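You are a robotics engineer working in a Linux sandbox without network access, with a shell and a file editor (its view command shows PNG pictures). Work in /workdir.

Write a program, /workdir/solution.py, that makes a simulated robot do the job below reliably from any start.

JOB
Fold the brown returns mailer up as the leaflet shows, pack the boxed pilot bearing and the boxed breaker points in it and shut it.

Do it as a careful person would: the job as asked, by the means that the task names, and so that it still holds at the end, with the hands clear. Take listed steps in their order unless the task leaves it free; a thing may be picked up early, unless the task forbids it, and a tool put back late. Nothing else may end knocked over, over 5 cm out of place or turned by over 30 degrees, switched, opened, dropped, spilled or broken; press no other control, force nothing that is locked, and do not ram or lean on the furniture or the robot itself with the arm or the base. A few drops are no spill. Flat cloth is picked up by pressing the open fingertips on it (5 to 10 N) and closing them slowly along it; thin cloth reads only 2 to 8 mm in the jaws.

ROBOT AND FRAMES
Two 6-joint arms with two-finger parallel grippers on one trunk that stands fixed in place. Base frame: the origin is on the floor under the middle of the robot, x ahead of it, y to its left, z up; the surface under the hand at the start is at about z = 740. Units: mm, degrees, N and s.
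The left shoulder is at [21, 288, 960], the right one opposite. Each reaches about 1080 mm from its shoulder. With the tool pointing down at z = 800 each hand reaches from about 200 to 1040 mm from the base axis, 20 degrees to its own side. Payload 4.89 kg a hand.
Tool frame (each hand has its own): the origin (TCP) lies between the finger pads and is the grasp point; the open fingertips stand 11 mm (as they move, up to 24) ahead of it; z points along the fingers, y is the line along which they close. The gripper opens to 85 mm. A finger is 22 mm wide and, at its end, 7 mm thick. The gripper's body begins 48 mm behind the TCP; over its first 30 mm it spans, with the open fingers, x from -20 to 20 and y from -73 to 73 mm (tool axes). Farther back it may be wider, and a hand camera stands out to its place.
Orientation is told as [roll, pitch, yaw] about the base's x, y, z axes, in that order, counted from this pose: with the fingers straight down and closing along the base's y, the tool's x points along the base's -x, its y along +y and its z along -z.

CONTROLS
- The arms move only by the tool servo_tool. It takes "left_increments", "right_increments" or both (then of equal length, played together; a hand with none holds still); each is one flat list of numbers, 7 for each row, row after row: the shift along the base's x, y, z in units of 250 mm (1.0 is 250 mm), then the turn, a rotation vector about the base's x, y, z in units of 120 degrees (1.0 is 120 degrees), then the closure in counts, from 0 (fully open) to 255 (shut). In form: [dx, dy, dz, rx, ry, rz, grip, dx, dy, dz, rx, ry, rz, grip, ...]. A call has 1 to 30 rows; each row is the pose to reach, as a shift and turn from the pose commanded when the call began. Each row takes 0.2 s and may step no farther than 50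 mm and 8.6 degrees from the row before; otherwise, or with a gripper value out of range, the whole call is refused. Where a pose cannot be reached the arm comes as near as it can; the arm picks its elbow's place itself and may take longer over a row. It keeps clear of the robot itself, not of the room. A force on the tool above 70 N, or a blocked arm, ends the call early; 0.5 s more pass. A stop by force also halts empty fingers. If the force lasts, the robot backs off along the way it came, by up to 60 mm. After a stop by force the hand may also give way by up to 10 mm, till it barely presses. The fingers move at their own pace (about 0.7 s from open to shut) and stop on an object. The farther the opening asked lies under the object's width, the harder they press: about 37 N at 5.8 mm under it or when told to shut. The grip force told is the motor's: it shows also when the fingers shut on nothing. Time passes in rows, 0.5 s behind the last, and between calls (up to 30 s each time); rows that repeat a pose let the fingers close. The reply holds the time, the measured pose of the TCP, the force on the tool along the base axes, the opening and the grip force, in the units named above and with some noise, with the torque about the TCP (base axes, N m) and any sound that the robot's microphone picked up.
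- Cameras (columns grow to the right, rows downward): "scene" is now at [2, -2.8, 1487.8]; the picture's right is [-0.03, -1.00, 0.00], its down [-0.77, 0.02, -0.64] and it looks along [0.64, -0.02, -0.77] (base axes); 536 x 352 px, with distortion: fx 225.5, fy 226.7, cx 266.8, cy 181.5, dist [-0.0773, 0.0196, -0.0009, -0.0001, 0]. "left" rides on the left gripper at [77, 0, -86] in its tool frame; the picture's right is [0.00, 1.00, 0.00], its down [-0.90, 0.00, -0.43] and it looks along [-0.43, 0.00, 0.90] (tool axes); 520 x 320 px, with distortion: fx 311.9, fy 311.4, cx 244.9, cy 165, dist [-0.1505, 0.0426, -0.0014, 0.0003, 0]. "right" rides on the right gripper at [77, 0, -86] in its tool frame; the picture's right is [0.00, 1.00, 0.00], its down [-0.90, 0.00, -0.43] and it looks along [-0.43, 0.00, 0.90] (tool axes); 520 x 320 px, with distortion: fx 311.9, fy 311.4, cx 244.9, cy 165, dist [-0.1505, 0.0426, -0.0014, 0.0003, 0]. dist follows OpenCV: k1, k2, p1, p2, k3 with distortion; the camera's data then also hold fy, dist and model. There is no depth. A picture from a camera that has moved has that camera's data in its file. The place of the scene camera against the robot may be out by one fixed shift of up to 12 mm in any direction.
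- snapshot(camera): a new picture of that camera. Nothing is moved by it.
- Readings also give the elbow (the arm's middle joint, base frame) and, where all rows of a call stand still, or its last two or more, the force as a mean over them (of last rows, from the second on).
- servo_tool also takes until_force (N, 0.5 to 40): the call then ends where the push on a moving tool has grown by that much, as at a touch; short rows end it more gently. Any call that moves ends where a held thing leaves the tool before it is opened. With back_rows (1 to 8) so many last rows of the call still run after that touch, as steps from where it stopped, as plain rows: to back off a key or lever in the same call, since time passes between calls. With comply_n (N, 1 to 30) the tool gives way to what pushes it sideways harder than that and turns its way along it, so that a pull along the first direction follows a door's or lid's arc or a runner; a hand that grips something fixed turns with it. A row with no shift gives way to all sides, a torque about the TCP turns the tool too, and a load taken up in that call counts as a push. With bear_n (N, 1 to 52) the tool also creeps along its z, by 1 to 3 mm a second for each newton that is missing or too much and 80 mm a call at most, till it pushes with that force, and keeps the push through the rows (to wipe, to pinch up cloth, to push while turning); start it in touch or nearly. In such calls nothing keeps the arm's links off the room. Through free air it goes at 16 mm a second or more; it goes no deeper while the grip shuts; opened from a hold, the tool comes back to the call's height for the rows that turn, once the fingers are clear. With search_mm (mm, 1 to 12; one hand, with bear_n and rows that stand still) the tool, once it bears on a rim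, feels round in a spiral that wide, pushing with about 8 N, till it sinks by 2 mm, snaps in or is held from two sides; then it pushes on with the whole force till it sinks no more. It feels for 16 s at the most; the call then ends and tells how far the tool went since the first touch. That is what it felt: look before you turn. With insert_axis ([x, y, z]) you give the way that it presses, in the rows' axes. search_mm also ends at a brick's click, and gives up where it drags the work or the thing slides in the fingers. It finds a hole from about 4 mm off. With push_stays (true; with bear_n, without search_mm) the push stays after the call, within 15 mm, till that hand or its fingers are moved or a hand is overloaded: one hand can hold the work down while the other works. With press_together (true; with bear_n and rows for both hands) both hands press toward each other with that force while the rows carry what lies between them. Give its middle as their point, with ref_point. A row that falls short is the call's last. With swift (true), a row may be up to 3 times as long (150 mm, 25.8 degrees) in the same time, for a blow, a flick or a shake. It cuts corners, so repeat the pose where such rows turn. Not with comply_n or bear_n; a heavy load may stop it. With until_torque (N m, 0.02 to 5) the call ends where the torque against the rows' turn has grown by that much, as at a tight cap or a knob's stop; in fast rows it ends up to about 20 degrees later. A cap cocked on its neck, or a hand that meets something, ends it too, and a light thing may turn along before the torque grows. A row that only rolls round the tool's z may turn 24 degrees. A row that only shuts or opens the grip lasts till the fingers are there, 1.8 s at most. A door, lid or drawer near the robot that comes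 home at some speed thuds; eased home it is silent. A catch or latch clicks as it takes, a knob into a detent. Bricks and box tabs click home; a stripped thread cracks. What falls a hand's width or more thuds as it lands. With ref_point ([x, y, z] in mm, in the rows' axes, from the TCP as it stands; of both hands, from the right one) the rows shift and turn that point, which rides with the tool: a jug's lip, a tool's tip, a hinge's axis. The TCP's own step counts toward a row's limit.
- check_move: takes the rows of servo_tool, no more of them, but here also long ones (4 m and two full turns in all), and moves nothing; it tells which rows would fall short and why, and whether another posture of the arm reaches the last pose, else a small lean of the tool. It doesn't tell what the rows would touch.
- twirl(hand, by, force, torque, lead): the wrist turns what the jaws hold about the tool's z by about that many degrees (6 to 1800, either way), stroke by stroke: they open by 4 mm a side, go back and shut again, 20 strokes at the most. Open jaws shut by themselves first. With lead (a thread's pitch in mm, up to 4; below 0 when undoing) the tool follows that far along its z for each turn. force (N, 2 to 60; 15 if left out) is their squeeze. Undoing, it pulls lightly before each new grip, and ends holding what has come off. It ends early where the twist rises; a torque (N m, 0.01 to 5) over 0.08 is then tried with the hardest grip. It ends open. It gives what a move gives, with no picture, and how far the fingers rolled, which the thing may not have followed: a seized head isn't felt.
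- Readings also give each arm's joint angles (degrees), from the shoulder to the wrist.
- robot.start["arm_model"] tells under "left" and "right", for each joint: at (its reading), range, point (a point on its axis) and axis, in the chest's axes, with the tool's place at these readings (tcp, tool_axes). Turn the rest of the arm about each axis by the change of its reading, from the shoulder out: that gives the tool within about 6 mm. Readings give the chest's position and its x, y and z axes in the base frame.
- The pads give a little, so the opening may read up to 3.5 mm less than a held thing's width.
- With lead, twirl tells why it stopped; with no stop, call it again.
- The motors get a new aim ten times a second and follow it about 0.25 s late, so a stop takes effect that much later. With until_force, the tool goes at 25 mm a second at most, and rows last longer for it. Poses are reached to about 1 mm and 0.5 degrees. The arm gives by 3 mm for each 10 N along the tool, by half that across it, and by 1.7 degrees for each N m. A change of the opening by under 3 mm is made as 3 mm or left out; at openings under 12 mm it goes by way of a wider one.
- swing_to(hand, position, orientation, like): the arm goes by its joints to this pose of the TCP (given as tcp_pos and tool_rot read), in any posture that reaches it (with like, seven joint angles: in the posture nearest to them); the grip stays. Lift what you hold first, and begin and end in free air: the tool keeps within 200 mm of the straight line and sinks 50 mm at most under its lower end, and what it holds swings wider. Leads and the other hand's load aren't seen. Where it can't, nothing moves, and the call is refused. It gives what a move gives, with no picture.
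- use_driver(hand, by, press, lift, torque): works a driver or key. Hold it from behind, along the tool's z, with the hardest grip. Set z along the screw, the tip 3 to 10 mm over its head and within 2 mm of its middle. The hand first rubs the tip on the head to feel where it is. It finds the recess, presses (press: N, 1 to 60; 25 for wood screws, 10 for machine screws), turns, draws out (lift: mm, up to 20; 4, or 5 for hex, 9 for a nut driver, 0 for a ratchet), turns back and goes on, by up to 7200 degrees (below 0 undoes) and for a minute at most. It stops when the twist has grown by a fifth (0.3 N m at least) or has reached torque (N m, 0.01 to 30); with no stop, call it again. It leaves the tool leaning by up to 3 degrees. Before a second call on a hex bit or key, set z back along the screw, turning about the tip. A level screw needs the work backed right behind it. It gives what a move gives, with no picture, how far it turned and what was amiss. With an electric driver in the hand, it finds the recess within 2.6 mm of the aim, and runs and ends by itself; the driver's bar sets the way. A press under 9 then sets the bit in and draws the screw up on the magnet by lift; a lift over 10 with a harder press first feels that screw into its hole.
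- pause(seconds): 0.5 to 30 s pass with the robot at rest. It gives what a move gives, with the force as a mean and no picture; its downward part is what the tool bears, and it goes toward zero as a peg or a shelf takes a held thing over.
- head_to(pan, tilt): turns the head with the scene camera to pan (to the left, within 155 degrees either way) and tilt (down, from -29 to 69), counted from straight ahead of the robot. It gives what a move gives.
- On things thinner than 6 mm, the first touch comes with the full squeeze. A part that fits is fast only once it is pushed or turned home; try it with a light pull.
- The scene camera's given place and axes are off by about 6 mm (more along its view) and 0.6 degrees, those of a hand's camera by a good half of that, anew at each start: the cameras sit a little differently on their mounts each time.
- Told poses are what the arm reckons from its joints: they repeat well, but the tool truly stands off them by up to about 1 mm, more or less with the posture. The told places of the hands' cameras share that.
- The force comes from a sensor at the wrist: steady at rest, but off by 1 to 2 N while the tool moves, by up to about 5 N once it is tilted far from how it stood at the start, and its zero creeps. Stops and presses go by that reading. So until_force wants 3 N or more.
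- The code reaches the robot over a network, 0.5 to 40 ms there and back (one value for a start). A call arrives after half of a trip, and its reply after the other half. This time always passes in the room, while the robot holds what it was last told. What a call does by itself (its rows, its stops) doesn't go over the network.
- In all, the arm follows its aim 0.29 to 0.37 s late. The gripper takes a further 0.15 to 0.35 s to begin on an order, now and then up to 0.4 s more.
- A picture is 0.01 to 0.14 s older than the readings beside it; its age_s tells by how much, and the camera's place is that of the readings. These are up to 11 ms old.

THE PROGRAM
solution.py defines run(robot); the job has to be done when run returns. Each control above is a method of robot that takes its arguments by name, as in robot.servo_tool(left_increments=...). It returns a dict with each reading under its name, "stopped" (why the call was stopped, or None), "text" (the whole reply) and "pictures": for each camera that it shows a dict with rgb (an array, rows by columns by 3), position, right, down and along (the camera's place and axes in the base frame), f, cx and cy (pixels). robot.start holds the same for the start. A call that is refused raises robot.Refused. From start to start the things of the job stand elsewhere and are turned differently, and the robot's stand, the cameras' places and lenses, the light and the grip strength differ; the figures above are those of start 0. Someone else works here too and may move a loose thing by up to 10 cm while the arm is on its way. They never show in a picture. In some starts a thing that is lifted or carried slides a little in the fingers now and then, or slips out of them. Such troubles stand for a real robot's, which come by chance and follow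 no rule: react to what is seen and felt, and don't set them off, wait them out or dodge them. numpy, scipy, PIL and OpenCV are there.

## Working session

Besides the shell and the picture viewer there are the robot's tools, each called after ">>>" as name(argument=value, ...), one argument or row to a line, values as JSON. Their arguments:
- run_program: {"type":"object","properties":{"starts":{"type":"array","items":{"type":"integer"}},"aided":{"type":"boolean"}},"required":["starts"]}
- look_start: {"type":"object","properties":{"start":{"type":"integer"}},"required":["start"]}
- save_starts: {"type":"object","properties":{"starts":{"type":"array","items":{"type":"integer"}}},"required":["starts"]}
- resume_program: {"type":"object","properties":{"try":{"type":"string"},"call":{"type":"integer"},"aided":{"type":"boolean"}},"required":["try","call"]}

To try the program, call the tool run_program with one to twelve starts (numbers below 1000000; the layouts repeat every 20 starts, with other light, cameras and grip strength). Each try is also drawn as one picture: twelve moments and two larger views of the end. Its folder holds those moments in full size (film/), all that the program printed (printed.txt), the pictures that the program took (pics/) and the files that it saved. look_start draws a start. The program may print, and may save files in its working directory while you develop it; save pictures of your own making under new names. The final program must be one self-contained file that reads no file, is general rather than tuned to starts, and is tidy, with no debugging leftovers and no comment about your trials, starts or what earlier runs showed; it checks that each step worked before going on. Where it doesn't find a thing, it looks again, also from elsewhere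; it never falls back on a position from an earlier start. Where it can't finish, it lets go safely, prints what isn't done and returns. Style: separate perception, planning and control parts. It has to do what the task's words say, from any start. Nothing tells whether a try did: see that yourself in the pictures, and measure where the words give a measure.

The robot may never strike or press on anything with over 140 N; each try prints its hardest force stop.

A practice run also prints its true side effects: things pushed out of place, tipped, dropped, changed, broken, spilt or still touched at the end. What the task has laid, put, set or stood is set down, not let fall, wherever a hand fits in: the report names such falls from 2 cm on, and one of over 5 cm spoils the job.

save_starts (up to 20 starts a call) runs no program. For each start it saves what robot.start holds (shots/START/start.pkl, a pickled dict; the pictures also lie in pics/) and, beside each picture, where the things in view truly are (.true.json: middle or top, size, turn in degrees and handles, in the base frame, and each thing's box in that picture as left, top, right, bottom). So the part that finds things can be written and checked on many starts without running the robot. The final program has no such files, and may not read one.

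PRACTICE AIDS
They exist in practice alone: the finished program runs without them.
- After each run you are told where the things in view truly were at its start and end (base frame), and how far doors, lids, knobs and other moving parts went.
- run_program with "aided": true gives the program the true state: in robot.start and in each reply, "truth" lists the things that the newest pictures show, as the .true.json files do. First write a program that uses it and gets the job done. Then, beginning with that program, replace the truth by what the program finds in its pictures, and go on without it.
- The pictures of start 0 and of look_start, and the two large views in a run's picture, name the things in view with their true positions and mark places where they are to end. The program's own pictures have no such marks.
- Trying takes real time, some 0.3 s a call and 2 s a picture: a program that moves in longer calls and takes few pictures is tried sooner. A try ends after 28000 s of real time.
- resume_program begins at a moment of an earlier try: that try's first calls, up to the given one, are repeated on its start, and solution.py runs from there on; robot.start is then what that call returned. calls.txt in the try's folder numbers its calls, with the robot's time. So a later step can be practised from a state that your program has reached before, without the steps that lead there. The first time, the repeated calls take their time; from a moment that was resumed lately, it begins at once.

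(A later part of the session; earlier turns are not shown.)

>>> run_program(
  starts=[140,141,142,143,144,145,146,147],
  aided=true,
)

```text
start 140: the program ran to its end; ended at 458 s after 276 calls; force stops 0; side effects: none; picture: runs/070_start140/film.png
truly, at the start (base frame, mm): brown returns mailer middle [596.0, -83.0, 741.0], turned -93.0 degrees; boxed pilot bearing middle [670.0, 227.0, 749.0], turned -128.0 degrees; brown returns mailer inside top [600.0, -83.0, 743.0], turned -93.0 degrees; boxed breaker points middle [590.0, -372.0, 749.0], turned -87.0 degrees; brown returns mailer right inner wall middle [586.0, -271.0, 741.0], turned to -0.0 degrees (shut 90.0, open 0.0); brown returns mailer right wall top middle [587.0, -237.0, 741.0], turned to -0.0 degrees (shut 90.0, open 0.0); brown returns mailer right outer wall middle [589.0, -203.0, 741.0], turned to -0.0 degrees (shut 90.0, open 0.0); brown returns mailer right front ear middle [508.0, -186.0, 741.0], turned to -0.0 degrees (shut 90.0, open 0.0); brown returns mailer right back ear middle [671.0, -194.0, 741.0], turned to 0.0 degrees (shut 90.0, open 0.0); brown returns mailer right lid wing middle [754.0, -191.0, 741.0], turned to 0.0 degrees (shut 90.0, open 0.0); brown returns mailer front wall middle [513.0, -78.0, 741.0], turned to 0.0 degrees (shut 90.0, open 0.0); brown returns mailer back wall middle [679.0, -87.0, 741.0], turned to -0.0 degrees (shut 90.0, open 0.0); brown returns mailer left inner wall middle [606.0, 106.0, 741.0], turned to -0.0 degrees (shut 90.0, open 0.0); brown returns mailer left wall top middle [604.0, 72.0, 741.0], turned to -0.0 degrees (shut 90.0, open 0.0); brown returns mailer left front ear middle [520.0, 29.0, 741.0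], turned to -0.0 degrees (shut 90.0, open 0.0); brown returns mailer left outer wall middle [602.0, 37.0, 741.0], turned to -0.0 degrees (shut 90.0, open 0.0)
truly, at the end (base frame, mm): brown returns mailer left wall top middle [574.0, 86.0, 804.0], turned to 92.2 degrees (shut 90.0, open 0.0); brown returns mailer right wall top middle [574.0, -85.0, 804.0], turned to 92.0 degrees (shut 90.0, open 0.0); brown returns mailer left lid wing middle [576.0, 78.0, 779.0], turned to 89.0 degrees (shut 90.0, open 0.0); brown returns mailer right lid wing middle [575.0, -77.0, 779.0], turned to 89.0 degrees (shut 90.0, open 0.0); brown returns mailer left outer wall middle [574.0, 89.0, 773.0], turned to 89.6 degrees (shut 90.0, open 0.0); brown returns mailer right outer wall middle [574.0, -88.0, 773.0], turned to 89.6 degrees (shut 90.0, open 0.0); brown returns mailer left inner wall middle [574.0, 82.0, 774.0], turned to 87.2 degrees (shut 90.0, open 0.0); brown returns mailer right inner wall middle [574.0, -81.0, 774.0], turned to 87.3 degrees (shut 90.0, open 0.0); brown returns mailer lid middle [574.0, 1.0, 802.0], turned to 91.5 degrees (shut 90.0, open 0.0); brown returns mailer back wall middle [625.0, 1.0, 773.0], turned to 91.1 degrees (shut 90.0, open 0.0); brown returns mailer front wall middle [522.0, 1.0, 773.0], turned to 89.3 degrees (shut 90.0, open 0.0); mailer leaflet middle [1004.0, 77.0, 873.0], turned -75.0 degrees
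truly, parts that move: brown returns mailer right inner wall turns from 90 (shut) to 0 (open) degrees: -0 at the start, -0 to 109.8 on the way, 87.3 at the end; brown returns mailer right wall top turns from 90 (shut) to 0 (open) degrees: -0 at the start, -0 to 98.3 on the way, 92 at the end; brown returns mailer right outer wall turns from 90 (shut) to 0 (open) degrees: -0 at the start, -0.5 to 90.4 on the way, 89.6 at the end; brown returns mailer right front ear turns from 90 (shut) to 0 (open) degrees: -0 at the start, -0 to 170.4 on the way, 89.4 at the end; brown returns mailer right back ear turns from 90 (shut) to 0 (open) degrees: 0 at the start, -54.8 to 161.5 on the way, 89.4 at the end; brown returns mailer right lid wing turns from 90 (shut) to 0 (open) degrees: 0 at the start, 0 to 168.8 on the way, 89 at the end; brown returns mailer front wall turns from 90 (shut) to 0 (open) degrees: 0 at the start, 0 to 90 on the way, 89.3 at the end; brown returns mailer back wall turns from 90 (shut) to 0 (open) degrees: -0 at the start, -0 to 155.1 on the way, 91.1 at the end
The mailer is folded, packed and shut.

start 141: the program ran to its end; ended at 485 s after 277 calls; force stops 0; side effects: none; picture: runs/070_start141/film.png
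truly, at the start (base frame, mm): brown returns mailer middle [582.0, 0.0, 741.0], turned -61.0 degrees; boxed pilot bearing middle [547.0, 309.0, 749.0], turned 120.0 degrees; brown returns mailer inside top [586.0, 2.0, 743.0], turned -61.0 degrees; boxed breaker points middle [640.0, -365.0, 749.0], turned -54.0 degrees; brown returns mailer right front ear middle [564.0, -134.0, 741.0], turned to -0.0 degrees (shut 90.0, open 0.0); brown returns mailer right inner wall middle [675.0, -165.0, 741.0], turned to -0.0 degrees (shut 90.0, open 0.0); brown returns mailer left lid wing middle [676.0, 168.0, 741.0], turned to 0.0 degrees (shut 90.0, open 0.0); brown returns mailer right wall top middle [658.0, -135.0, 741.0], turned to -0.0 degrees (shut 90.0, open 0.0); brown returns mailer left back ear middle [601.0, 134.0, 741.0], turned to 0.0 degrees (shut 90.0, open 0.0); brown returns mailer left inner wall middle [490.0, 165.0, 741.0], turned to -0.0 degrees (shut 90.0, open 0.0); brown returns mailer right outer wall middle [641.0, -105.0, 741.0], turned to -0.0 degrees (shut 90.0, open 0.0); brown returns mailer left wall top middle [506.0, 135.0, 741.0], turned to -0.0 degrees (shut 90.0, open 0.0); brown returns mailer left outer wall middle [523.0, 105.0, 741.0], turned to -0.0 degrees (shut 90.0, open 0.0); brown returns mailer front wall middle [510.0, -41.0, 741.0], turned to 0.0 degrees (shut 90.0, open 0.0); brown returns mailer right back ear middle [706.0, -54.0, 741.0], turned to 0.0 degrees (shut 90.0, open 0.0); brown returns mailer lid middle [726.0, 81.0, 741.0], turned to -0.0 degrees (shut 90.0, open 0.0)
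truly, at the end (base frame, mm): brown returns mailer left wall top middle [563.0, 90.0, 804.0], turned to 90.5 degrees (shut 90.0, open 0.0); brown returns mailer right wall top middle [571.0, -80.0, 804.0], turned to 93.3 degrees (shut 90.0, open 0.0); brown returns mailer left lid wing middle [565.0, 82.0, 779.0], turned to 89.0 degrees (shut 90.0, open 0.0); brown returns mailer right lid wing middle [572.0, -72.0, 779.0], turned to 89.0 degrees (shut 90.0, open 0.0); brown returns mailer right outer wall middle [571.0, -83.0, 773.0], turned to 89.6 degrees (shut 90.0, open 0.0); brown returns mailer left outer wall middle [563.0, 94.0, 773.0], turned to 89.6 degrees (shut 90.0, open 0.0); brown returns mailer left inner wall middle [564.0, 86.0, 774.0], turned to 88.9 degrees (shut 90.0, open 0.0); brown returns mailer right inner wall middle [570.0, -76.0, 773.0], turned to 86.0 degrees (shut 90.0, open 0.0); brown returns mailer lid middle [567.0, 5.0, 802.0], turned to 91.5 degrees (shut 90.0, open 0.0); brown returns mailer back wall middle [618.0, 7.0, 773.0], turned to 91.1 degrees (shut 90.0, open 0.0); brown returns mailer front wall middle [515.0, 3.0, 773.0], turned to 89.2 degrees (shut 90.0, open 0.0); mailer leaflet middle [949.0, -96.0, 873.0], turned -92.0 degrees
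truly, parts that move: brown returns mailer right front ear turns from 90 (shut) to 0 (open) degrees: -0 at the start, -0 to 172 on the way, 89.4 at the end; brown returns mailer right inner wall turns from 90 (shut) to 0 (open) degrees: -0 at the start, -0.2 to 109.2 on the way, 86 at the end; brown returns mailer left lid wing turns from 90 (shut) to 0 (open) degrees: 0 at the start, 0 to 167.9 on the way, 89 at the end; brown returns mailer right wall top turns from 90 (shut) to 0 (open) degrees: -0 at the start, -0 to 98.1 on the way, 93.3 at the end; brown returns mailer left back ear turns from 90 (shut) to 0 (open) degrees: 0 at the start, -51 to 161 on the way, 89.4 at the end; brown returns mailer left inner wall turns from 90 (shut) to 0 (open) degrees: -0 at the start, -0 to 109.3 on the way, 88.9 at the end; brown returns mailer right outer wall turns from 90 (shut) to 0 (open) degrees: -0 at the start, -0 to 90.4 on the way, 89.6 at the end; brown returns mailer left wall top turns from 90 (shut) to 0 (open) degrees: -0 at the start, -0 to 98.1 on the way, 90.5 at the end
The mailer is folded, packed and shut.

start 142: the program ran to its end; ended at 476 s after 297 calls; force stops 0; side effects: none; picture: runs/070_start142/film.png
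truly, at the start (base frame, mm): brown returns mailer middle [512.0, -37.0, 741.0], turned -109.0 degrees; boxed pilot bearing middle [618.0, 335.0, 749.0], turned 164.0 degrees; brown returns mailer inside top [515.0, -38.0, 743.0], turned -109.0 degrees; boxed breaker points middle [566.0, -342.0, 749.0], turned -112.0 degrees; brown returns mailer left inner wall middle [573.0, 142.0, 741.0], turned to -0.0 degrees (shut 90.0, open 0.0); brown returns mailer left wall top middle [562.0, 110.0, 741.0], turned to -0.0 degrees (shut 90.0, open 0.0); brown returns mailer left front ear middle [469.0, 92.0, 741.0], turned to -0.0 degrees (shut 90.0, open 0.0); brown returns mailer left outer wall middle [550.0, 77.0, 741.0], turned to -0.0 degrees (shut 90.0, open 0.0); brown returns mailer right inner wall middle [451.0, -215.0, 741.0], turned to -0.0 degrees (shut 90.0, open 0.0); brown returns mailer right back ear middle [554.0, -165.0, 741.0], turned to 0.0 degrees (shut 90.0, open 0.0); brown returns mailer right wall top middle [462.0, -183.0, 741.0], turned to -0.0 degrees (shut 90.0, open 0.0); brown returns mailer right lid wing middle [635.0, -184.0, 741.0], turned to 0.0 degrees (shut 90.0, open 0.0); brown returns mailer right outer wall middle [473.0, -150.0, 741.0], turned to -0.0 degrees (shut 90.0, open 0.0); brown returns mailer left back ear middle [624.0, 39.0, 741.0], turned to 0.0 degrees (shut 90.0, open 0.0); brown returns mailer front wall middle [433.0, -10.0, 741.0], turned to 0.0 degrees (shut 90.0, open 0.0); brown returns mailer right front ear middle [400.0, -112.0, 741.0], turned to -0.0 degrees (shut 90.0, open 0.0)
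truly, at the end (base frame, mm): brown returns mailer left wall top middle [567.0, 93.0, 804.0], turned to 92.4 degrees (shut 90.0, open 0.0); brown returns mailer right wall top middle [574.0, -77.0, 804.0], turned to 93.2 degrees (shut 90.0, open 0.0); brown returns mailer left lid wing middle [569.0, 85.0, 779.0], turned to 89.0 degrees (shut 90.0, open 0.0); brown returns mailer left outer wall middle [567.0, 96.0, 773.0], turned to 89.6 degrees (shut 90.0, open 0.0); brown returns mailer right lid wing middle [575.0, -69.0, 779.0], turned to 89.0 degrees (shut 90.0, open 0.0); brown returns mailer left inner wall middle [567.0, 89.0, 774.0], turned to 86.9 degrees (shut 90.0, open 0.0); brown returns mailer right outer wall middle [574.0, -80.0, 773.0], turned to 89.6 degrees (shut 90.0, open 0.0); brown returns mailer right inner wall middle [573.0, -73.0, 773.0], turned to 86.2 degrees (shut 90.0, open 0.0); brown returns mailer lid middle [571.0, 8.0, 802.0], turned to 91.5 degrees (shut 90.0, open 0.0); brown returns mailer back wall middle [621.0, 10.0, 773.0], turned to 91.1 degrees (shut 90.0, open 0.0); brown returns mailer front wall middle [518.0, 6.0, 773.0], turned to 89.2 degrees (shut 90.0, open 0.0); mailer leaflet middle [967.0, -118.0, 873.0], turned -81.0 degrees
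truly, parts that move: brown returns mailer left inner wall turns from 90 (shut) to 0 (open) degrees: -0 at the start, -0 to 109.1 on the way, 86.9 at the end; brown returns mailer left wall top turns from 90 (shut) to 0 (open) degrees: -0 at the start, -0 to 98.3 on the way, 92.4 at the end; brown returns mailer left front ear turns from 90 (shut) to 0 (open) degrees: -0 at the start, -0 to 172 on the way, 89.5 at the end; brown returns mailer left outer wall turns from 90 (shut) to 0 (open) degrees: -0 at the start, -0 to 90.4 on the way, 89.6 at the end; brown returns mailer right inner wall turns from 90 (shut) to 0 (open) degrees: -0 at the start, -0 to 108.8 on the way, 86.2 at the end; brown returns mailer right back ear turns from 90 (shut) to 0 (open) degrees: 0 at the start, -49.9 to 163.7 on the way, 89.4 at the end; brown returns mailer right wall top turns from 90 (shut) to 0 (open) degrees: -0 at the start, -0 to 98.4 on the way, 93.2 at the end; brown returns mailer right lid wing turns from 90 (shut) to 0 (open) degrees: 0 at the start, 0 to 164.1 on the way, 89 at the end
Could not find the mailer and the parts: the mailer is not to be seen
Could not find the mailer and the parts: the mailer is not to be seen
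The mailer is folded, packed and shut.

start 143: the program ran to its end; ended at 524 s after 317 calls; force stops 0; side effects: none; picture: runs/070_start143/film.png
truly, at the start (base frame, mm): brown returns mailer middle [626.0, 154.0, 741.0], turned -73.0 degrees; boxed pilot bearing middle [664.0, 433.0, 749.0], turned -121.0 degrees; brown returns mailer inside top [630.0, 155.0, 743.0], turned -73.0 degrees; boxed breaker points middle [645.0, -235.0, 749.0], turned 106.0 degrees; brown returns mailer left inner wall middle [571.0, 334.0, 741.0], turned to -0.0 degrees (shut 90.0, open 0.0); brown returns mailer left wall top middle [581.0, 302.0, 741.0], turned to -0.0 degrees (shut 90.0, open 0.0); brown returns mailer left outer wall middle [591.0, 269.0, 741.0], turned to -0.0 degrees (shut 90.0, open 0.0); brown returns mailer left back ear middle [673.0, 281.0, 741.0], turned to 0.0 degrees (shut 90.0, open 0.0); brown returns mailer left front ear middle [517.0, 233.0, 741.0], turned to -0.0 degrees (shut 90.0, open 0.0); brown returns mailer left lid wing middle [754.0, 298.0, 741.0], turned to 0.0 degrees (shut 90.0, open 0.0); brown returns mailer back wall middle [706.0, 178.0, 741.0], turned to -0.0 degrees (shut 90.0, open 0.0); brown returns mailer front wall middle [547.0, 130.0, 741.0], turned to 0.0 degrees (shut 90.0, open 0.0); brown returns mailer lid middle [783.0, 202.0, 741.0], turned to -0.0 degrees (shut 90.0, open 0.0); brown returns mailer right inner wall middle [681.0, -27.0, 741.0], turned to -0.0 degrees (shut 90.0, open 0.0); brown returns mailer right front ear middle [579.0, 27.0, 741.0], turned to -0.0 degrees (shut 90.0, open 0.0); brown returns mailer right wall top middle [671.0, 6.0, 741.0], turned to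 -0.0 degrees (shut 90.0, open 0.0)
truly, at the end (base frame, mm): brown returns mailer left wall top middle [573.0, 89.0, 804.0], turned to 90.9 degrees (shut 90.0, open 0.0); brown returns mailer right wall top middle [569.0, -81.0, 804.0], turned to 91.5 degrees (shut 90.0, open 0.0); brown returns mailer left lid wing middle [575.0, 82.0, 779.0], turned to 89.0 degrees (shut 90.0, open 0.0); brown returns mailer right lid wing middle [571.0, -73.0, 779.0], turned to 90.4 degrees (shut 90.0, open 0.0); brown returns mailer left outer wall middle [573.0, 93.0, 773.0], turned to 89.6 degrees (shut 90.0, open 0.0); brown returns mailer left inner wall middle [573.0, 86.0, 774.0], turned to 88.5 degrees (shut 90.0, open 0.0); brown returns mailer right outer wall middle [569.0, -84.0, 773.0], turned to 89.6 degrees (shut 90.0, open 0.0); brown returns mailer right inner wall middle [569.0, -77.0, 774.0], turned to 87.8 degrees (shut 90.0, open 0.0); brown returns mailer lid middle [572.0, 4.0, 802.0], turned to 91.5 degrees (shut 90.0, open 0.0); brown returns mailer back wall middle [622.0, 3.0, 773.0], turned to 91.2 degrees (shut 90.0, open 0.0); brown returns mailer front wall middle [519.0, 6.0, 773.0], turned to 89.2 degrees (shut 90.0, open 0.0)
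truly, parts that move: brown returns mailer left inner wall turns from 90 (shut) to 0 (open) degrees: -0 at the start, -0.1 to 108.9 on the way, 88.5 at the end; brown returns mailer left wall top turns from 90 (shut) to 0 (open) degrees: -0 at the start, -0 to 98.1 on the way, 90.9 at the end; brown returns mailer left outer wall turns from 90 (shut) to 0 (open) degrees: -0 at the start, -0 to 90.4 on the way, 89.6 at the end; brown returns mailer left back ear turns from 90 (shut) to 0 (open) degrees: 0 at the start, -49.8 to 161.9 on the way, 89.4 at the end; brown returns mailer left front ear turns from 90 (shut) to 0 (open) degrees: -0 at the start, -0 to 165.4 on the way, 89.4 at the end; brown returns mailer left lid wing turns from 90 (shut) to 0 (open) degrees: 0 at the start, 0 to 168.7 on the way, 89 at the end; brown returns mailer back wall turns from 90 (shut) to 0 (open) degrees: -0 at the start, -0 to 154.3 on the way, 91.2 at the end; brown returns mailer front wall turns from 90 (shut) to 0 (open) degrees: 0 at the start, 0 to 89.9 on the way, 89.2 at the end
Could not raise the front wall: the front wall was missed
The mailer is folded, packed and shut.

start 144: the program ran to its end; ended at 463 s after 276 calls; force stops 0; side effects: none; picture: runs/070_start144/film.png
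truly, at the start (base frame, mm): brown returns mailer middle [509.0, 32.0, 741.0], turned -74.0 degrees; boxed pilot bearing middle [605.0, 362.0, 749.0], turned 39.0 degrees; brown returns mailer inside top [513.0, 33.0, 743.0], turned -74.0 degrees; boxed breaker points middle [637.0, -256.0, 749.0], turned 147.0 degrees; brown returns mailer right inner wall middle [562.0, -150.0, 741.0], turned to -0.0 degrees (shut 90.0, open 0.0); brown returns mailer left lid wing middle [639.0, 174.0, 741.0], turned to 0.0 degrees (shut 90.0, open 0.0); brown returns mailer right wall top middle [552.0, -117.0, 741.0], turned to -0.0 degrees (shut 90.0, open 0.0); brown returns mailer right outer wall middle [542.0, -83.0, 741.0], turned to -0.0 degrees (shut 90.0, open 0.0); brown returns mailer right front ear middle [461.0, -94.0, 741.0], turned to -0.0 degrees (shut 90.0, open 0.0); brown returns mailer left back ear middle [558.0, 158.0, 741.0], turned to 0.0 degrees (shut 90.0, open 0.0); brown returns mailer right back ear middle [617.0, -49.0, 741.0], turned to 0.0 degrees (shut 90.0, open 0.0); brown returns mailer tuck flap middle [742.0, 99.0, 741.0], turned to -0.0 degrees (shut 90.0, open 0.0); brown returns mailer lid middle [667.0, 78.0, 741.0], turned to -0.0 degrees (shut 90.0, open 0.0); brown returns mailer left inner wall middle [457.0, 213.0, 741.0], turned to -0.0 degrees (shut 90.0, open 0.0); brown returns mailer left wall top middle [466.0, 181.0, 741.0], turned to -0.0 degrees (shut 90.0, open 0.0); brown returns mailer left outer wall middle [476.0, 147.0, 741.0], turned to -0.0 degrees (shut 90.0, open 0.0)
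truly, at the end (base frame, mm): brown returns mailer right wall top middle [575.0, -86.0, 804.0], turned to 92.0 degrees (shut 90.0, open 0.0); brown returns mailer left wall top middle [575.0, 84.0, 804.0], turned to 92.1 degrees (shut 90.0, open 0.0); brown returns mailer right lid wing middle [576.0, -79.0, 779.0], turned to 89.0 degrees (shut 90.0, open 0.0); brown returns mailer left lid wing middle [577.0, 76.0, 779.0], turned to 89.0 degrees (shut 90.0, open 0.0); brown returns mailer right outer wall middle [575.0, -90.0, 773.0], turned to 89.6 degrees (shut 90.0, open 0.0); brown returns mailer left outer wall middle [575.0, 87.0, 773.0], turned to 89.6 degrees (shut 90.0, open 0.0); brown returns mailer right inner wall middle [575.0, -83.0, 774.0], turned to 87.3 degrees (shut 90.0, open 0.0); brown returns mailer left inner wall middle [575.0, 80.0, 774.0], turned to 87.2 degrees (shut 90.0, open 0.0); brown returns mailer lid middle [575.0, -1.0, 802.0], turned to 91.5 degrees (shut 90.0, open 0.0); brown returns mailer back wall middle [626.0, -1.0, 773.0], turned to 91.0 degrees (shut 90.0, open 0.0); brown returns mailer front wall middle [523.0, -1.0, 773.0], turned to 89.4 degrees (shut 90.0, open 0.0); mailer leaflet middle [970.0, -105.0, 873.0], turned -88.0 degrees
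truly, parts that move: brown returns mailer right inner wall turns from 90 (shut) to 0 (open) degrees: -0 at the start, -0.3 to 108.9 on the way, 87.3 at the end; brown returns mailer left lid wing turns from 90 (shut) to 0 (open) degrees: 0 at the start, 0 to 169.1 on the way, 89 at the end; brown returns mailer right wall top turns from 90 (shut) to 0 (open) degrees: -0 at the start, -0 to 98.3 on the way, 92 at the end; brown returns mailer right outer wall turns from 90 (shut) to 0 (open) degrees: -0 at the start, -0.2 to 90.4 on the way, 89.6 at the end; brown returns mailer right front ear turns from 90 (shut) to 0 (open) degrees: -0 at the start, -0 to 171.5 on the way, 89.4 at the end; brown returns mailer left back ear turns from 90 (shut) to 0 (open) degrees: 0 at the start, -50 to 166.3 on the way, 89.4 at the end; brown returns mailer right back ear turns from 90 (shut) to 0 (open) degrees: 0 at the start, -52.4 to 161.4 on the way, 89.4 at the end; brown returns mailer tuck flap turns from 90 (shut) to 0 (open) degrees: -0 at the start, -0 to 115.7 on the way, 88.1 at the end
The mailer is folded, packed and shut.

start 145: the program ran to its end; ended at 462 s after 277 calls; force stops 0; side effects: none; picture: runs/070_start145/film.png
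truly, at the start (base frame, mm): brown returns mailer middle [611.0, -100.0, 741.0], turned -122.0 degrees; boxed pilot bearing middle [640.0, 268.0, 749.0], turned -99.0 degrees; brown returns mailer inside top [615.0, -102.0, 743.0], turned -122.0 degrees; boxed breaker points middle [733.0, -344.0, 749.0], turned -56.0 degrees; brown returns mailer left inner wall middle [711.0, 60.0, 741.0], turned to -0.0 degrees (shut 90.0, open 0.0); brown returns mailer left wall top middle [693.0, 31.0, 741.0], turned to -0.0 degrees (shut 90.0, open 0.0); brown returns mailer left front ear middle [599.0, 34.0, 741.0], turned to -0.0 degrees (shut 90.0, open 0.0); brown returns mailer left outer wall middle [675.0, 2.0, 741.0], turned to -0.0 degrees (shut 90.0, open 0.0); brown returns mailer right inner wall middle [512.0, -261.0, 741.0], turned to -0.0 degrees (shut 90.0, open 0.0); brown returns mailer right wall top middle [530.0, -232.0, 741.0], turned to -0.0 degrees (shut 90.0, open 0.0); brown returns mailer right outer wall middle [548.0, -202.0, 741.0], turned to -0.0 degrees (shut 90.0, open 0.0); brown returns mailer left back ear middle [737.0, -52.0, 741.0], turned to 0.0 degrees (shut 90.0, open 0.0); brown returns mailer right front ear middle [485.0, -149.0, 741.0], turned to -0.0 degrees (shut 90.0, open 0.0); brown returns mailer right back ear middle [624.0, -235.0, 741.0], turned to 0.0 degrees (shut 90.0, open 0.0); brown returns mailer front wall middle [541.0, -57.0, 741.0], turned to 0.0 degrees (shut 90.0, open 0.0); brown returns mailer right lid wing middle [698.0, -272.0, 741.0], turned to 0.0 degrees (shut 90.0, open 0.0)
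truly, at the end (base frame, mm): brown returns mailer left wall top middle [578.0, 87.0, 804.0], turned to 92.2 degrees (shut 90.0, open 0.0); brown returns mailer right wall top middle [574.0, -83.0, 804.0], turned to 92.5 degrees (shut 90.0, open 0.0); brown returns mailer left lid wing middle [579.0, 80.0, 779.0], turned to 89.0 degrees (shut 90.0, open 0.0); brown returns mailer right lid wing middle [575.0, -75.0, 779.0], turned to 89.0 degrees (shut 90.0, open 0.0); brown returns mailer left outer wall middle [578.0, 91.0, 773.0], turned to 89.6 degrees (shut 90.0, open 0.0); brown returns mailer left inner wall middle [578.0, 84.0, 774.0], turned to 87.1 degrees (shut 90.0, open 0.0); brown returns mailer right outer wall middle [574.0, -86.0, 773.0], turned to 89.6 degrees (shut 90.0, open 0.0); brown returns mailer right inner wall middle [574.0, -79.0, 774.0], turned to 86.8 degrees (shut 90.0, open 0.0); brown returns mailer lid middle [576.0, 2.0, 802.0], turned to 91.5 degrees (shut 90.0, open 0.0); brown returns mailer back wall middle [627.0, 1.0, 773.0], turned to 91.1 degrees (shut 90.0, open 0.0); brown returns mailer front wall middle [524.0, 3.0, 773.0], turned to 89.2 degrees (shut 90.0, open 0.0)
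truly, parts that move: brown returns mailer left inner wall turns from 90 (shut) to 0 (open) degrees: -0 at the start, -0 to 108.9 on the way, 87.1 at the end; brown returns mailer left wall top turns from 90 (shut) to 0 (open) degrees: -0 at the start, -0 to 98.3 on the way, 92.2 at the end; brown returns mailer left front ear turns from 90 (shut) to 0 (open) degrees: -0 at the start, -0 to 167 on the way, 89.4 at the end; brown returns mailer left outer wall turns from 90 (shut) to 0 (open) degrees: -0 at the start, -0 to 90.4 on the way, 89.6 at the end; brown returns mailer right inner wall turns from 90 (shut) to 0 (open) degrees: -0 at the start, -0.3 to 109.2 on the way, 86.8 at the end; brown returns mailer right wall top turns from 90 (shut) to 0 (open) degrees: -0 at the start, -0 to 98.6 on the way, 92.5 at the end; brown returns mailer right outer wall turns from 90 (shut) to 0 (open) degrees: -0 at the start, -0 to 90.4 on the way, 89.6 at the end; brown returns mailer left back ear turns from 90 (shut) to 0 (open) degrees: 0 at the start, -49.3 to 164 on the way, 89.4 at the end
The mailer is folded, packed and shut.

start 146: the program ran to its end; ended at 479 s after 285 calls; force stops 0; side effects: none; picture: runs/070_start146/film.png
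truly, at the start (base frame, mm): brown returns mailer middle [539.0, 37.0, 741.0], turned -76.0 degrees; boxed pilot bearing middle [644.0, 334.0, 749.0], turned -14.0 degrees; brown returns mailer inside top [543.0, 38.0, 743.0], turned -76.0 degrees; boxed breaker points middle [631.0, -385.0, 749.0], turned 153.0 degrees; brown returns mailer right inner wall middle [584.0, -146.0, 741.0], turned to -0.0 degrees (shut 90.0, open 0.0); brown returns mailer right wall top middle [576.0, -113.0, 741.0], turned to -0.0 degrees (shut 90.0, open 0.0); brown returns mailer right outer wall middle [568.0, -79.0, 741.0], turned to -0.0 degrees (shut 90.0, open 0.0); brown returns mailer left inner wall middle [494.0, 221.0, 741.0], turned to -0.0 degrees (shut 90.0, open 0.0); brown returns mailer right back ear middle [644.0, -48.0, 741.0], turned to 0.0 degrees (shut 90.0, open 0.0); brown returns mailer left wall top middle [502.0, 188.0, 741.0], turned to -0.0 degrees (shut 90.0, open 0.0); brown returns mailer left back ear middle [593.0, 161.0, 741.0], turned to 0.0 degrees (shut 90.0, open 0.0); brown returns mailer right front ear middle [486.0, -87.0, 741.0], turned to -0.0 degrees (shut 90.0, open 0.0); brown returns mailer left lid wing middle [675.0, 174.0, 741.0], turned to 0.0 degrees (shut 90.0, open 0.0); brown returns mailer left outer wall middle [511.0, 154.0, 741.0], turned to -0.0 degrees (shut 90.0, open 0.0); brown returns mailer right lid wing middle [723.0, -21.0, 741.0], turned to 0.0 degrees (shut 90.0, open 0.0); brown returns mailer left front ear middle [435.0, 122.0, 741.0], turned to -0.0 degrees (shut 90.0, open 0.0)
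truly, at the end (base frame, mm): brown returns mailer left wall top middle [558.0, 92.0, 804.0], turned to 92.0 degrees (shut 90.0, open 0.0); brown returns mailer right wall top middle [572.0, -78.0, 804.0], turned to 92.9 degrees (shut 90.0, open 0.0); brown returns mailer left lid wing middle [560.0, 84.0, 779.0], turned to 89.0 degrees (shut 90.0, open 0.0); brown returns mailer right lid wing middle [573.0, -70.0, 779.0], turned to 89.0 degrees (shut 90.0, open 0.0); brown returns mailer right outer wall middle [572.0, -81.0, 773.0], turned to 89.6 degrees (shut 90.0, open 0.0); brown returns mailer left outer wall middle [558.0, 95.0, 773.0], turned to 89.6 degrees (shut 90.0, open 0.0); brown returns mailer left inner wall middle [558.0, 88.0, 774.0], turned to 87.4 degrees (shut 90.0, open 0.0); brown returns mailer right inner wall middle [572.0, -74.0, 774.0], turned to 86.4 degrees (shut 90.0, open 0.0); brown returns mailer lid middle [565.0, 7.0, 802.0], turned to 91.5 degrees (shut 90.0, open 0.0); brown returns mailer back wall middle [616.0, 11.0, 773.0], turned to 91.2 degrees (shut 90.0, open 0.0); brown returns mailer front wall middle [513.0, 3.0, 773.0], turned to 89.2 degrees (shut 90.0, open 0.0); mailer leaflet middle [958.0, 20.0, 873.0], turned -83.0 degrees
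truly, parts that move: brown returns mailer right inner wall turns from 90 (shut) to 0 (open) degrees: -0 at the start, -0 to 109.2 on the way, 86.4 at the end; brown returns mailer right wall top turns from 90 (shut) to 0 (open) degrees: -0 at the start, -0 to 98.4 on the way, 92.9 at the end; brown returns mailer right outer wall turns from 90 (shut) to 0 (open) degrees: -0 at the start, -0 to 90.4 on the way, 89.6 at the end; brown returns mailer left inner wall turns from 90 (shut) to 0 (open) degrees: -0 at the start, -0 to 108.7 on the way, 87.4 at the end; brown returns mailer right back ear turns from 90 (shut) to 0 (open) degrees: 0 at the start, -55.3 to 163.6 on the way, 89.4 at the end; brown returns mailer left wall top turns from 90 (shut) to 0 (open) degrees: -0 at the start, -0 to 98.2 on the way, 92 at the end; brown returns mailer left back ear turns from 90 (shut) to 0 (open) degrees: 0 at the start, -52 to 159.7 on the way, 89.5 at the end; brown returns mailer right front ear turns from 90 (shut) to 0 (open) degrees: -0 at the start, -0 to 169.6 on the way, 89.4 at the end
The mailer is folded, packed and shut.

start 147: the program ran to its end; ended at 456 s after 267 calls; force stops 0; side effects: none; picture: runs/070_start147/film.png
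truly, at the start (base frame, mm): brown returns mailer middle [607.0, 46.0, 741.0], turned -78.0 degrees; boxed pilot bearing middle [665.0, 317.0, 749.0], turned 128.0 degrees; brown returns mailer inside top [611.0, 47.0, 743.0], turned -78.0 degrees; boxed breaker points middle [635.0, -292.0, 749.0], turned -62.0 degrees; brown returns mailer left wall top middle [575.0, 198.0, 741.0], turned to -0.0 degrees (shut 90.0, open 0.0); brown returns mailer left inner wall middle [568.0, 231.0, 741.0], turned to -0.0 degrees (shut 90.0, open 0.0); brown returns mailer left outer wall middle [582.0, 164.0, 741.0], turned to -0.0 degrees (shut 90.0, open 0.0); brown returns mailer right inner wall middle [645.0, -138.0, 741.0], turned to -0.0 degrees (shut 90.0, open 0.0); brown returns mailer left front ear middle [505.0, 135.0, 741.0], turned to -0.0 degrees (shut 90.0, open 0.0); brown returns mailer right wall top middle [638.0, -105.0, 741.0], turned to -0.0 degrees (shut 90.0, open 0.0); brown returns mailer left back ear middle [665.0, 168.0, 741.0], turned to 0.0 degrees (shut 90.0, open 0.0); brown returns mailer right outer wall middle [631.0, -71.0, 741.0], turned to -0.0 degrees (shut 90.0, open 0.0); brown returns mailer right front ear middle [549.0, -75.0, 741.0], turned to -0.0 degrees (shut 90.0, open 0.0); brown returns mailer right back ear middle [708.0, -42.0, 741.0], turned to 0.0 degrees (shut 90.0, open 0.0); brown returns mailer front wall middle [526.0, 30.0, 741.0], turned to 0.0 degrees (shut 90.0, open 0.0); brown returns mailer left lid wing middle [747.0, 178.0, 741.0], turned to 0.0 degrees (shut 90.0, open 0.0)
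truly, at the end (base frame, mm): brown returns mailer left wall top middle [568.0, 92.0, 804.0], turned to 90.6 degrees (shut 90.0, open 0.0); brown returns mailer right wall top middle [575.0, -78.0, 804.0], turned to 93.1 degrees (shut 90.0, open 0.0); brown returns mailer left lid wing middle [570.0, 84.0, 779.0], turned to 89.0 degrees (shut 90.0, open 0.0); brown returns mailer right lid wing middle [577.0, -70.0, 779.0], turned to 89.0 degrees (shut 90.0, open 0.0); brown returns mailer left outer wall middle [568.0, 95.0, 773.0], turned to 89.6 degrees (shut 90.0, open 0.0); brown returns mailer right outer wall middle [576.0, -82.0, 773.0], turned to 89.6 degrees (shut 90.0, open 0.0); brown returns mailer left inner wall middle [568.0, 88.0, 774.0], turned to 88.7 degrees (shut 90.0, open 0.0); brown returns mailer right inner wall middle [575.0, -75.0, 773.0], turned to 86.2 degrees (shut 90.0, open 0.0); brown returns mailer lid middle [572.0, 7.0, 802.0], turned to 91.5 degrees (shut 90.0, open 0.0); brown returns mailer back wall middle [622.0, 9.0, 773.0], turned to 91.1 degrees (shut 90.0, open 0.0); brown returns mailer front wall middle [520.0, 4.0, 773.0], turned to 89.3 degrees (shut 90.0, open 0.0)
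truly, parts that move: brown returns mailer left wall top turns from 90 (shut) to 0 (open) degrees: -0 at the start, -0 to 98.2 on the way, 90.6 at the end; brown returns mailer left inner wall turns from 90 (shut) to 0 (open) degrees: -0 at the start, -0 to 109 on the way, 88.7 at the end; brown returns mailer left outer wall turns from 90 (shut) to 0 (open) degrees: -0 at the start, -0 to 90.4 on the way, 89.6 at the end; brown returns mailer right inner wall turns from 90 (shut) to 0 (open) degrees: -0 at the start, -0 to 108.8 on the way, 86.2 at the end; brown returns mailer left front ear turns from 90 (shut) to 0 (open) degrees: -0 at the start, -0 to 171.8 on the way, 89.4 at the end; brown returns mailer right wall top turns from 90 (shut) to 0 (open) degrees: -0 at the start, -0 to 98.2 on the way, 93.1 at the end; brown returns mailer left back ear turns from 90 (shut) to 0 (open) degrees: 0 at the start, -49.4 to 157.8 on the way, 89.4 at the end; brown returns mailer right outer wall turns from 90 (shut) to 0 (open) degrees: -0 at the start, -0 to 90.4 on the way, 89.6 at the end
The mailer is folded, packed and shut.
```

```bash
cd /workdir && cp -r src dev/src_070 && head -40 runs/070_start142/log.txt | cut -c1-220; ls runs/070_start142/pics | head -20; echo; grep -n "" runs/070_start143/log.txt | sed -n 1,60p | cut -c1-220
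```

```text
== 0 find the mailer and the parts (call 0)
      share 0.92 [(219, 20)]
      share 0.52 [(61, 33), (139, 9), (37, 108), (68, 132)]
PRINT Could not find the mailer and the parts: the mailer is not to be seen
  TROUBLE the mailer is not to be seen t7 L[-1,0,1] w85.2 R[0,0,1] w85.2 | 512 -37 741 y-19 t0
      share 0.91 [(200, 19)]
      share 0.54 [(66, 33), (141, 5), (36, 107), (72, 120)]
PRINT Could not find the mailer and the parts: the mailer is not to be seen
  TROUBLE the mailer is not to be seen t18 L[0,0,0] w85.2 R[0,0,1] w85.2 | 512 -37 741 y-19 t0
      share 0.92 [(198, 18)]
      share 0.55 [(65, 36), (142, 7), (37, 96), (69, 116)]
  seen1 t0 511 -37 y-18.3 err -1.5 -0.1 +0.7
      mounts {'scene': [6.1, 6.1, -5.2, 0.1, 0.7, -0.2], 'left': [1.1, 5.6, -11.1, 0.2, -0.1, -0.6], 'right': [0.4, 3.0, 0.1, -0.2, 0.3, 0.1]}
  yellow by scene 568 -343 y69  err +1.7 -0.9 +1
  blue by scene 613 335 y-13  err -4.9 -0.2 +3
      table 370.0 850.0 (560, 540, 570)
== 1 make room (call 28)
  yellow by right 567 -342 y69  err +1.3 +0.3 +1
  yellow by right 566 -342 y68  err +0.3 -0.5 +0
  picked    t39 L[0,0,0] w85.2 R[0,0,0] w36.0 | 512 -37 741 y-19 t0
  down      t42 L[0,-1,1] w85.2 R[0,0,1] w36.0 | 512 -37 741 y-19 t0
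  yellow by right 571 -435 y68  err +1.3 +0.1 -1
  blue by left 616 335 y-16  err -2.0 -0.4 -0
  blue by left 616 335 y-16  err -1.8 +0.1 +0
  picked    t56 L[0,1,1] w52.0 R[0,0,1] w52.0 | 512 -37 741 y-19 t0
  down      t59 L[-1,0,1] w52.0 R[1,0,0] w52.0 | 512 -37 741 y-19 t0
  blue by left 680 335 y74  err -2.4 -0.3 +0
== 2 raise the front wall (call 52)
      share 0.91 [(173, 32), (112, 1), (70, 0)]
  seen2 t0 511 -37 y-18.2 err -0.9 -0.1 +0.8
  pressed   t69 L[-2,1,10] w0.0 R[-1,0,9] w0.0 | 512 -37 741 y-19 t0
      share 0.90 [(147, 30), (72, 0), (53, 0)]
  seen3 t0 511 -37 y-18.4 err -0.5 +0.2 +0.6
  dragged   t74 L[-4,-2,10] w0.0 R[-3,-3,10] w0.0 | 555 -2 741 y-5 t0
      share 0.97 [(181, 11), (111, 1), (92, 1)]
  seen4 t0 555 -2 y-4.6 err +0.2 +0.4 +0.4
      share 0.85 [(106, 25), (52, 3)]
  seen5 t0 556 -1 y-4.7 err +1.3 +1.1 +0.3
  bite 0.7  t86 L[-2,0,32] w86.0 R[-12,-1,2] w63.2 | 557 -1 741 y-5 t0
  lifted    t90 L[6,-2,30] w86.0 R[-13,2,1] w63.2 front=69 | 559 -1 741 y-5 t0
000_left.json
000_left.png
000_right.json
000_right.png
000_scene.json
000_scene.png
001_scene.json
001_scene.png
003_left.json
003_left.png
004_right.json
004_right.png
007_left.json
007_left.png
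008_right.json
008_right.png
009_scene.json
009_scene.png
012_scene.json
012_scene.png

1:== 0 find the mailer and the parts (call 0)
2:      share 0.87 [(186, 27)]
3:      share 0.74 [(88, 19), (133, 19), (112, 34), (78, 71)]
4:  seen1 t0 626 156 y16.7 err -0.4 +2.0 -0.3
5:      mounts {'scene': [-2.5, 10.2, 8.2, -0.4, -0.3, -0.3], 'left': [-2.7, -0.4, -2.6, -0.2, -0.0, 0.4], 'right': [-1.0, 1.3, 2.5, -0.5, 0.0, 0.0]}
6:  yellow by scene 644 -236 y108  err -1.3 -1.2 +2
7:  blue by scene 664 435 y-25  err +0.0 +1.7 +6
8:      table 470.0 950.0 (np.float64(605.0), 540, 570)
9:== 1 make room (call 8)
10:  yellow by right 647 -233 y106  err +2.1 +2.3 -0
11:  yellow by right 647 -232 y106  err +1.9 +2.6 -0
12:  picked    t20 L[1,1,0] w85.2 R[0,0,1] w36.0 | 626 154 741 y17 t0
13:  down      t23 L[0,1,0] w85.2 R[-1,0,2] w36.0 | 626 154 741 y17 t0
14:  yellow by right 683 -304 y106  err +1.9 +2.8 -0
15:== 2 raise the front wall (call 20)
16:      share 0.89 [(158, 25), (104, 5), (70, 13)]
17:  seen2 t0 626 155 y16.3 err -0.5 +1.0 -0.7
18:  pressed   t38 L[-2,0,7] w0.0 R[-2,-1,6] w0.0 | 626 154 741 y17 t0
19:      share 0.91 [(144, 18), (67, 5), (62, 3)]
20:  seen3 t0 626 153 y16.3 err -0.1 -0.7 -0.7
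21:  dragged   t44 L[-1,3,10] w0.0 R[0,4,7] w0.0 | 618 50 741 y15 t0
22:      share 0.92 [(167, 15), (101, 2), (70, 12)]
23:  seen4 t0 617 51 y14.3 err -0.8 +1.8 -0.7
24:  pressed   t48 L[-2,1,7] w0.0 R[-1,-1,6] w0.0 | 618 49 741 y15 t0
25:      share 0.90 [(139, 20), (68, 4), (58, 5)]
26:  seen5 t0 618 49 y14.3 err -0.5 -0.1 -0.7
27:  dragged   t53 L[-5,0,9] w0.0 R[3,1,6] w0.0 | 611 -1 741 y3 t0
28:      share 0.92 [(175, 14), (109, 2), (67, 13)]
29:  seen6 t0 611 0 y2.3 err -0.4 +1.2 -0.7
30:      share 0.82 [(103, 33), (56, 1)]
31:  seen7 t0 609 -3 y2.5 err -2.0 -1.6 -0.5
32:  bite 1.6  t64 L[-4,2,31] w85.6 R[-9,-2,2] w61.6 | 611 -1 741 y3 t0
33:  bite -0.3 t65 L[-3,2,31] w85.6 R[-11,-2,2] w61.6 | 612 -1 741 y3 t0
34:  lifted    t70 L[-2,2,31] w85.6 R[0,0,-2] w60.0 | 612 -1 741 y3 t0
35:PRINT Could not raise the front wall: the front wall was missed
36:  TROUBLE the front wall was missed t78 L[-2,2,31] w86.0 R[1,-1,-2] w0.0 | 612 -1 741 y3 t0
37:      share 0.96 [(213, 12), (219, 6), (223, 8)]
38:  seen8 t0 612 3 y2.8 err -0.5 +1.1 -0.2 front=-0/0
39:      share 0.91 [(177, 20), (103, 7), (78, 8)]
40:  seen9 t0 611 2 y2.7 err -0.6 +0.3 -0.3 front=-1/0
41:      scan {'front': 0} -69
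42:      share 0.82 [(109, 34), (56, 1)]
43:  seen10 t0 610 0 y2.8 err -1.8 -1.5 -0.2 front=-0/0
44:  bite 3.0  t101 L[-4,3,31] w85.6 R[-11,-2,1] w62.0 | 612 1 741 y3 t0
45:  bite 2.9  t102 L[-2,2,31] w86.0 R[-11,-3,1] w62.0 | 614 2 741 y4 t0
46:  bite 0.3  t104 L[-1,3,31] w86.0 R[-13,-4,2] w62.4 | 615 2 741 y4 t0
47:  lifted    t108 L[8,1,28] w86.0 R[-15,0,-4] w62.8 front=69 | 616 2 741 y4 t0
48:  holding   t116 L[0,1,27] w86.0 R[6,2,0] w3.2 front=46 | 616 2 741 y4 t0
49:  lag right t118 2.5 mm 0.9 deg
50:== 3 raise the back wall (call 91)
51:      share 0.88 [(160, 36), (110, 2)]
52:  seen11 t0 544 2 y-0.0 err -1.1 +3.3 -0.0
53:  bite 3.0  t130 L[3,7,1] w60.4 R[0,-5,9] w3.2 front=79 | 543 -3 741 y-1 t0
54:  bite 0.3  t131 L[4,10,0] w60.4 R[-1,-6,9] w2.8 | 543 -4 741 y-1 t0
55:  lifted    t135 L[2,4,1] w60.4 R[-1,-6,9] w3.2 Lbe=72 | 543 -4 741 y-1 t0
56:  ear grip  t143 L[0,0,7] w3.2 R[1,-1,8] w3.2 Lbe=59 | 543 -1 741 y0 t0
57:  wall up   t146 L[-1,1,-2] w3.2 R[1,0,7] w3.2 back=95 Lbe=0 | 543 -1 742 y0 t0
58:  lag right t150 3.1 mm 0.7 deg
59:  over      t168 L[-2,-5,10] w3.6 R[0,0,-2] w85.2 back=154 front=43 Lbe=-50 Louter=5 Rbe=-52 | 528 2 749 y-5 t5
60:  lag left t174 3.2 mm 0.3 deg
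```

```bash
cd /workdir && cat dev/devlib.py; cat dev/show.py; cat dev/build.py
```

```text
import pickle, base64
def log(*a):
    with open('log.txt', 'a') as f: f.write(' '.join(map(str, a)) + '\n')
TN = {'inner wall': 'inner', 'wall top': 'top', 'outer wall': 'outer', 'lid wing': 'wing', 'front wall': 'front', 'back wall': 'back', 'tuck flap': 'tuck', 'brown returns mailer ': ''}
TRUE = {}; SHOWN = {}; RESUME = None; STOP = 99; CALLS = [0]; NOW = {}; SHOT = []
def absorb(r):
    NOW.clear(); NOW['t'] = r.get('time_s', 0)
    for t in r.get('truth') or []:
        n = t['name']
        if 'now' in t:
            for a, b in TN.items(): n = n.replace(a, b)
            TRUE[n] = t['now']
        elif 'centre' in t: TRUE['@' + n] = t
class Counted:
    def __init__(s, r): s.r = r; s.start = r.start; s.Refused = r.Refused; absorb(r.start)
    def __getattr__(s, k):
        def call(**a):
            CALLS[0] += 1; out = getattr(s.r, k)(**a); absorb(out)
            if k == 'snapshot': SHOT.append((a['camera'], out))
            return out
        return call
def sh(n): return n.replace('left ', 'L').replace('right ', 'R').replace('front ear', 'fe').replace('back ear', 'be')
def st(J, tag):
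    L = J.hands.reading; t = TRUE.get('@brown returns mailer')
    ch = {k: v for k, v in sorted(TRUE.items()) if k[0] != '@' and abs(v - SHOWN.get(k, 0)) >= 2.5}; SHOWN.update(ch)
    f = lambda h: '%s%s w%.1f' % (h[0].upper(), str(np.round(L[h + '_wrist_force']).astype(int).tolist()).replace(' ', ''), L[h + '_grip_width'])
    log('  %-9s t%.0f' % (tag, L['time_s']), f('left'), f('right'), *['%s=%.0f' % (sh(k), v) for k, v in ch.items()], '| %.0f %.0f %.0f y%.0f t%.0f' % (*t['centre'], t['yaw'] + 90, t['tilt']) if t else '')
def seen(J, pictures):
    m = J.mailer; t = TRUE.get('@brown returns mailer'); f = m.frame; SEEN = globals().setdefault('SEEN', [0]); SEEN[0] += 1
    e = 'err %+.1f %+.1f %+.1f' % (*(f.origin - t['centre'])[:2], wrap(f.yaw - t['yaw'] - 90)) if t else ''
    log('  seen%d t%.0f %.0f %.0f y%.1f' % (SEEN[0], NOW['t'], *f.origin[:2], f.yaw), e, *['%s=%.0f/%.0f' % (sh(k), m.angle(k), TRUE.get(k, 0)) for k in sorted(J.springy)])
    pickle.dump({'mailer': (f.origin, f.yaw, m.angles), 'springy': J.springy, 'mounts': J.eyes.mounts, 'tint': J.eyes.table_tint, 'true': TRUE, 'shots': [(c, r['pictures'][c]) for c, r in SHOT[-len(pictures):]], 'tools': {h: flat(J.hands.measured(h)) for h in SIDES}}, open('seen%02d.pkl' % SEEN[0], 'wb'))
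def seen_part(part, box, picture):
    t = TRUE.get('@' + part.name); f = box.frame
    log('  %s by %s %.0f %.0f y%.0f' % (part.colour, picture.camera, *f.origin[:2], f.yaw), box.size if box.size != part.stances[0] else '', 'err %+.1f %+.1f %+.0f' % (*(f.origin - t['centre'])[:2], wrap(f.yaw - t['yaw'], 90 if part is BEARING else 180)) if t else '')
def flat(o):
    if hasattr(o, '__dataclass_fields__'): return ('@', type(o).__name__, {k: flat(getattr(o, k)) for k in o.__dataclass_fields__})
    if isinstance(o, dict): return ('@', 'dict', [(flat(k), flat(v)) for k, v in o.items()])
    return o
def full(o):
    if isinstance(o, tuple) and len(o) == 3 and isinstance(o[0], str) and o[0] == '@':
        if o[1] == 'dict': return {full(k): full(v) for k, v in o[2]}
        o = globals()[o[1]](**{k: full(v) for k, v in o[2].items()})
        return next(p for p in PARTS if p == o) if isinstance(o, Part) else o
    return o
def checkpoint(J, index, name):
    if RESUME:
        S = pickle.loads(base64.b64decode(RESUME))
        if index < S['index']: return True
        if index == S['index']:
            vars(J).update(full(S['job'])); J.hands.pose = full(S['pose']); J.hands.aim = dict(J.hands.pose); J.eyes.mounts.update(S['mounts']); J.eyes.table_tint = S['tint']; J.eyes.table = J.table; CALLS[0] = S['calls']
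    if index >= STOP: return True
    log('== %d %s (call %d)' % (index, name, CALLS[0]))
    pickle.dump({'index': index, 'calls': CALLS[0], 'job': flat({k: v for k, v in vars(J).items() if k not in ('hands', 'eyes')}), 'pose': flat(J.hands.pose), 'mounts': J.eyes.mounts, 'tint': J.eyes.table_tint}, open('state%02d.pkl' % index, 'wb'))
def heard(r):
    if r.get('heard'): log('  ** t=%.1f' % r['time_s'], r['heard'])

def _pr(*a): log('PRINT', *a); __import__('builtins').print(*a)
print = _pr
def lag(H):
    for h in SIDES:
        m = H.measured(h); d = np.linalg.norm(m.position - H.aim[h].position); a = np.linalg.norm(rotation_between(m, H.aim[h]))
        if np.linalg.norm(H.force(h)) < 4 and (d > 2.5 or a > 1.5): log('  lag', h, 't%.0f %.1f mm %.1f deg' % (H.reading['time_s'], d, a))
# show.py RUN_DIR seenNN [out]: pictures with the fitted outline (green = on edge, red = wrong) and the colour classes
import sys, pickle, numpy as np, cv2, subprocess
sys.path.insert(0, '/workdir/src')
import a_geom, b_see
from b_see import *
b_see.log = lambda *a: print(*a)
def load(d, n):
    S = pickle.load(open('/workdir/runs/%s/seen%02d.pkl' % (d, n), 'rb'))
    mounts = {k: v.copy() for k, v in S['mounts'].items()}
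    pics = [Picture(c, p, mounts).sort(S['tint']) for c, p in S['shots']]
    o, yaw, ang = S['mailer']
    t = S['true'].get('@brown returns mailer')
    return S, pics, Mailer(Frame.flat(*o, yaw), ang), Mailer(Frame.flat(*t['centre'][:2], TABLE, t['yaw'] + 90), ang) if t else None
def draw(m, p, s=1.25):
    im = (255 * (p.rgb / 255) ** 0.7).astype('uint8'); k = np.zeros_like(im); k[p.kind > 0] = (200, 150, 90); k[p.kind < 0] = (30, 110, 60)
    o = Outline(m, p).pair(1.5); out = []
    for a in (im, k):
        a = cv2.resize(a, None, fx=s, fy=s, interpolation=cv2.INTER_LINEAR)
        for px, w in zip(o.pixels, o.weight): cv2.circle(a, tuple(((px + .5) * s).astype(int)), 1, (0, 255, 255) if w > .3 else (255, 0, 0), -1)
        out.append(a[:int(320 * s), :int(520 * s)])
    return np.hstack(out)
if __name__ == '__main__':
    S, pics, m, t = load(sys.argv[1], int(sys.argv[2]))
    idx = [int(a) for a in sys.argv[3:]] or range(len(pics))
    cv2.imwrite('/tmp/show.png', np.vstack([draw(m, pics[i]) for i in idx])[..., ::-1])
import sys, glob, re, base64, pickle
# usage: build.py final | build.py dev [stop=K] [resume=RUN:K] [extra.py]
mode = sys.argv[1]; out = []
for f in sorted(glob.glob('/workdir/src/*.py')):
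    t = ''.join(l for l in open(f) if not re.match(r'from [a-z]_\w+ import', l))
    if mode == 'final': t = ''.join(l for l in t.splitlines(True) if not l.rstrip().endswith('# dev'))
    out.append(t.strip('\n') + '\n')
if mode != 'final':
    out.append(open('/workdir/dev/devlib.py').read())
    for a in sys.argv[2:]:
        if a.startswith('stop='): out.append('STOP = %s\n' % a[5:])
        elif a.startswith('resume='):
            r, k = a[7:].split(':'); d = glob.glob('/workdir/runs/%s' % (r if '_' in r else r + '_*'))[0]; b = open('%s/state%02d.pkl' % (d, int(k)), 'rb').read()
            out.append('RESUME = %r\nEyes.__init__ = lambda s, r, h: vars(s).update(robot=r, hands=h, mounts={})\n' % base64.b64encode(b)); print(d, 'call', pickle.loads(b)['calls'])
        else: out.append(open(a).read())
open('/workdir/solution.py', 'w').write('\n\n'.join(out))
compile(open('/workdir/solution.py').read(), 'solution.py', 'exec')
```

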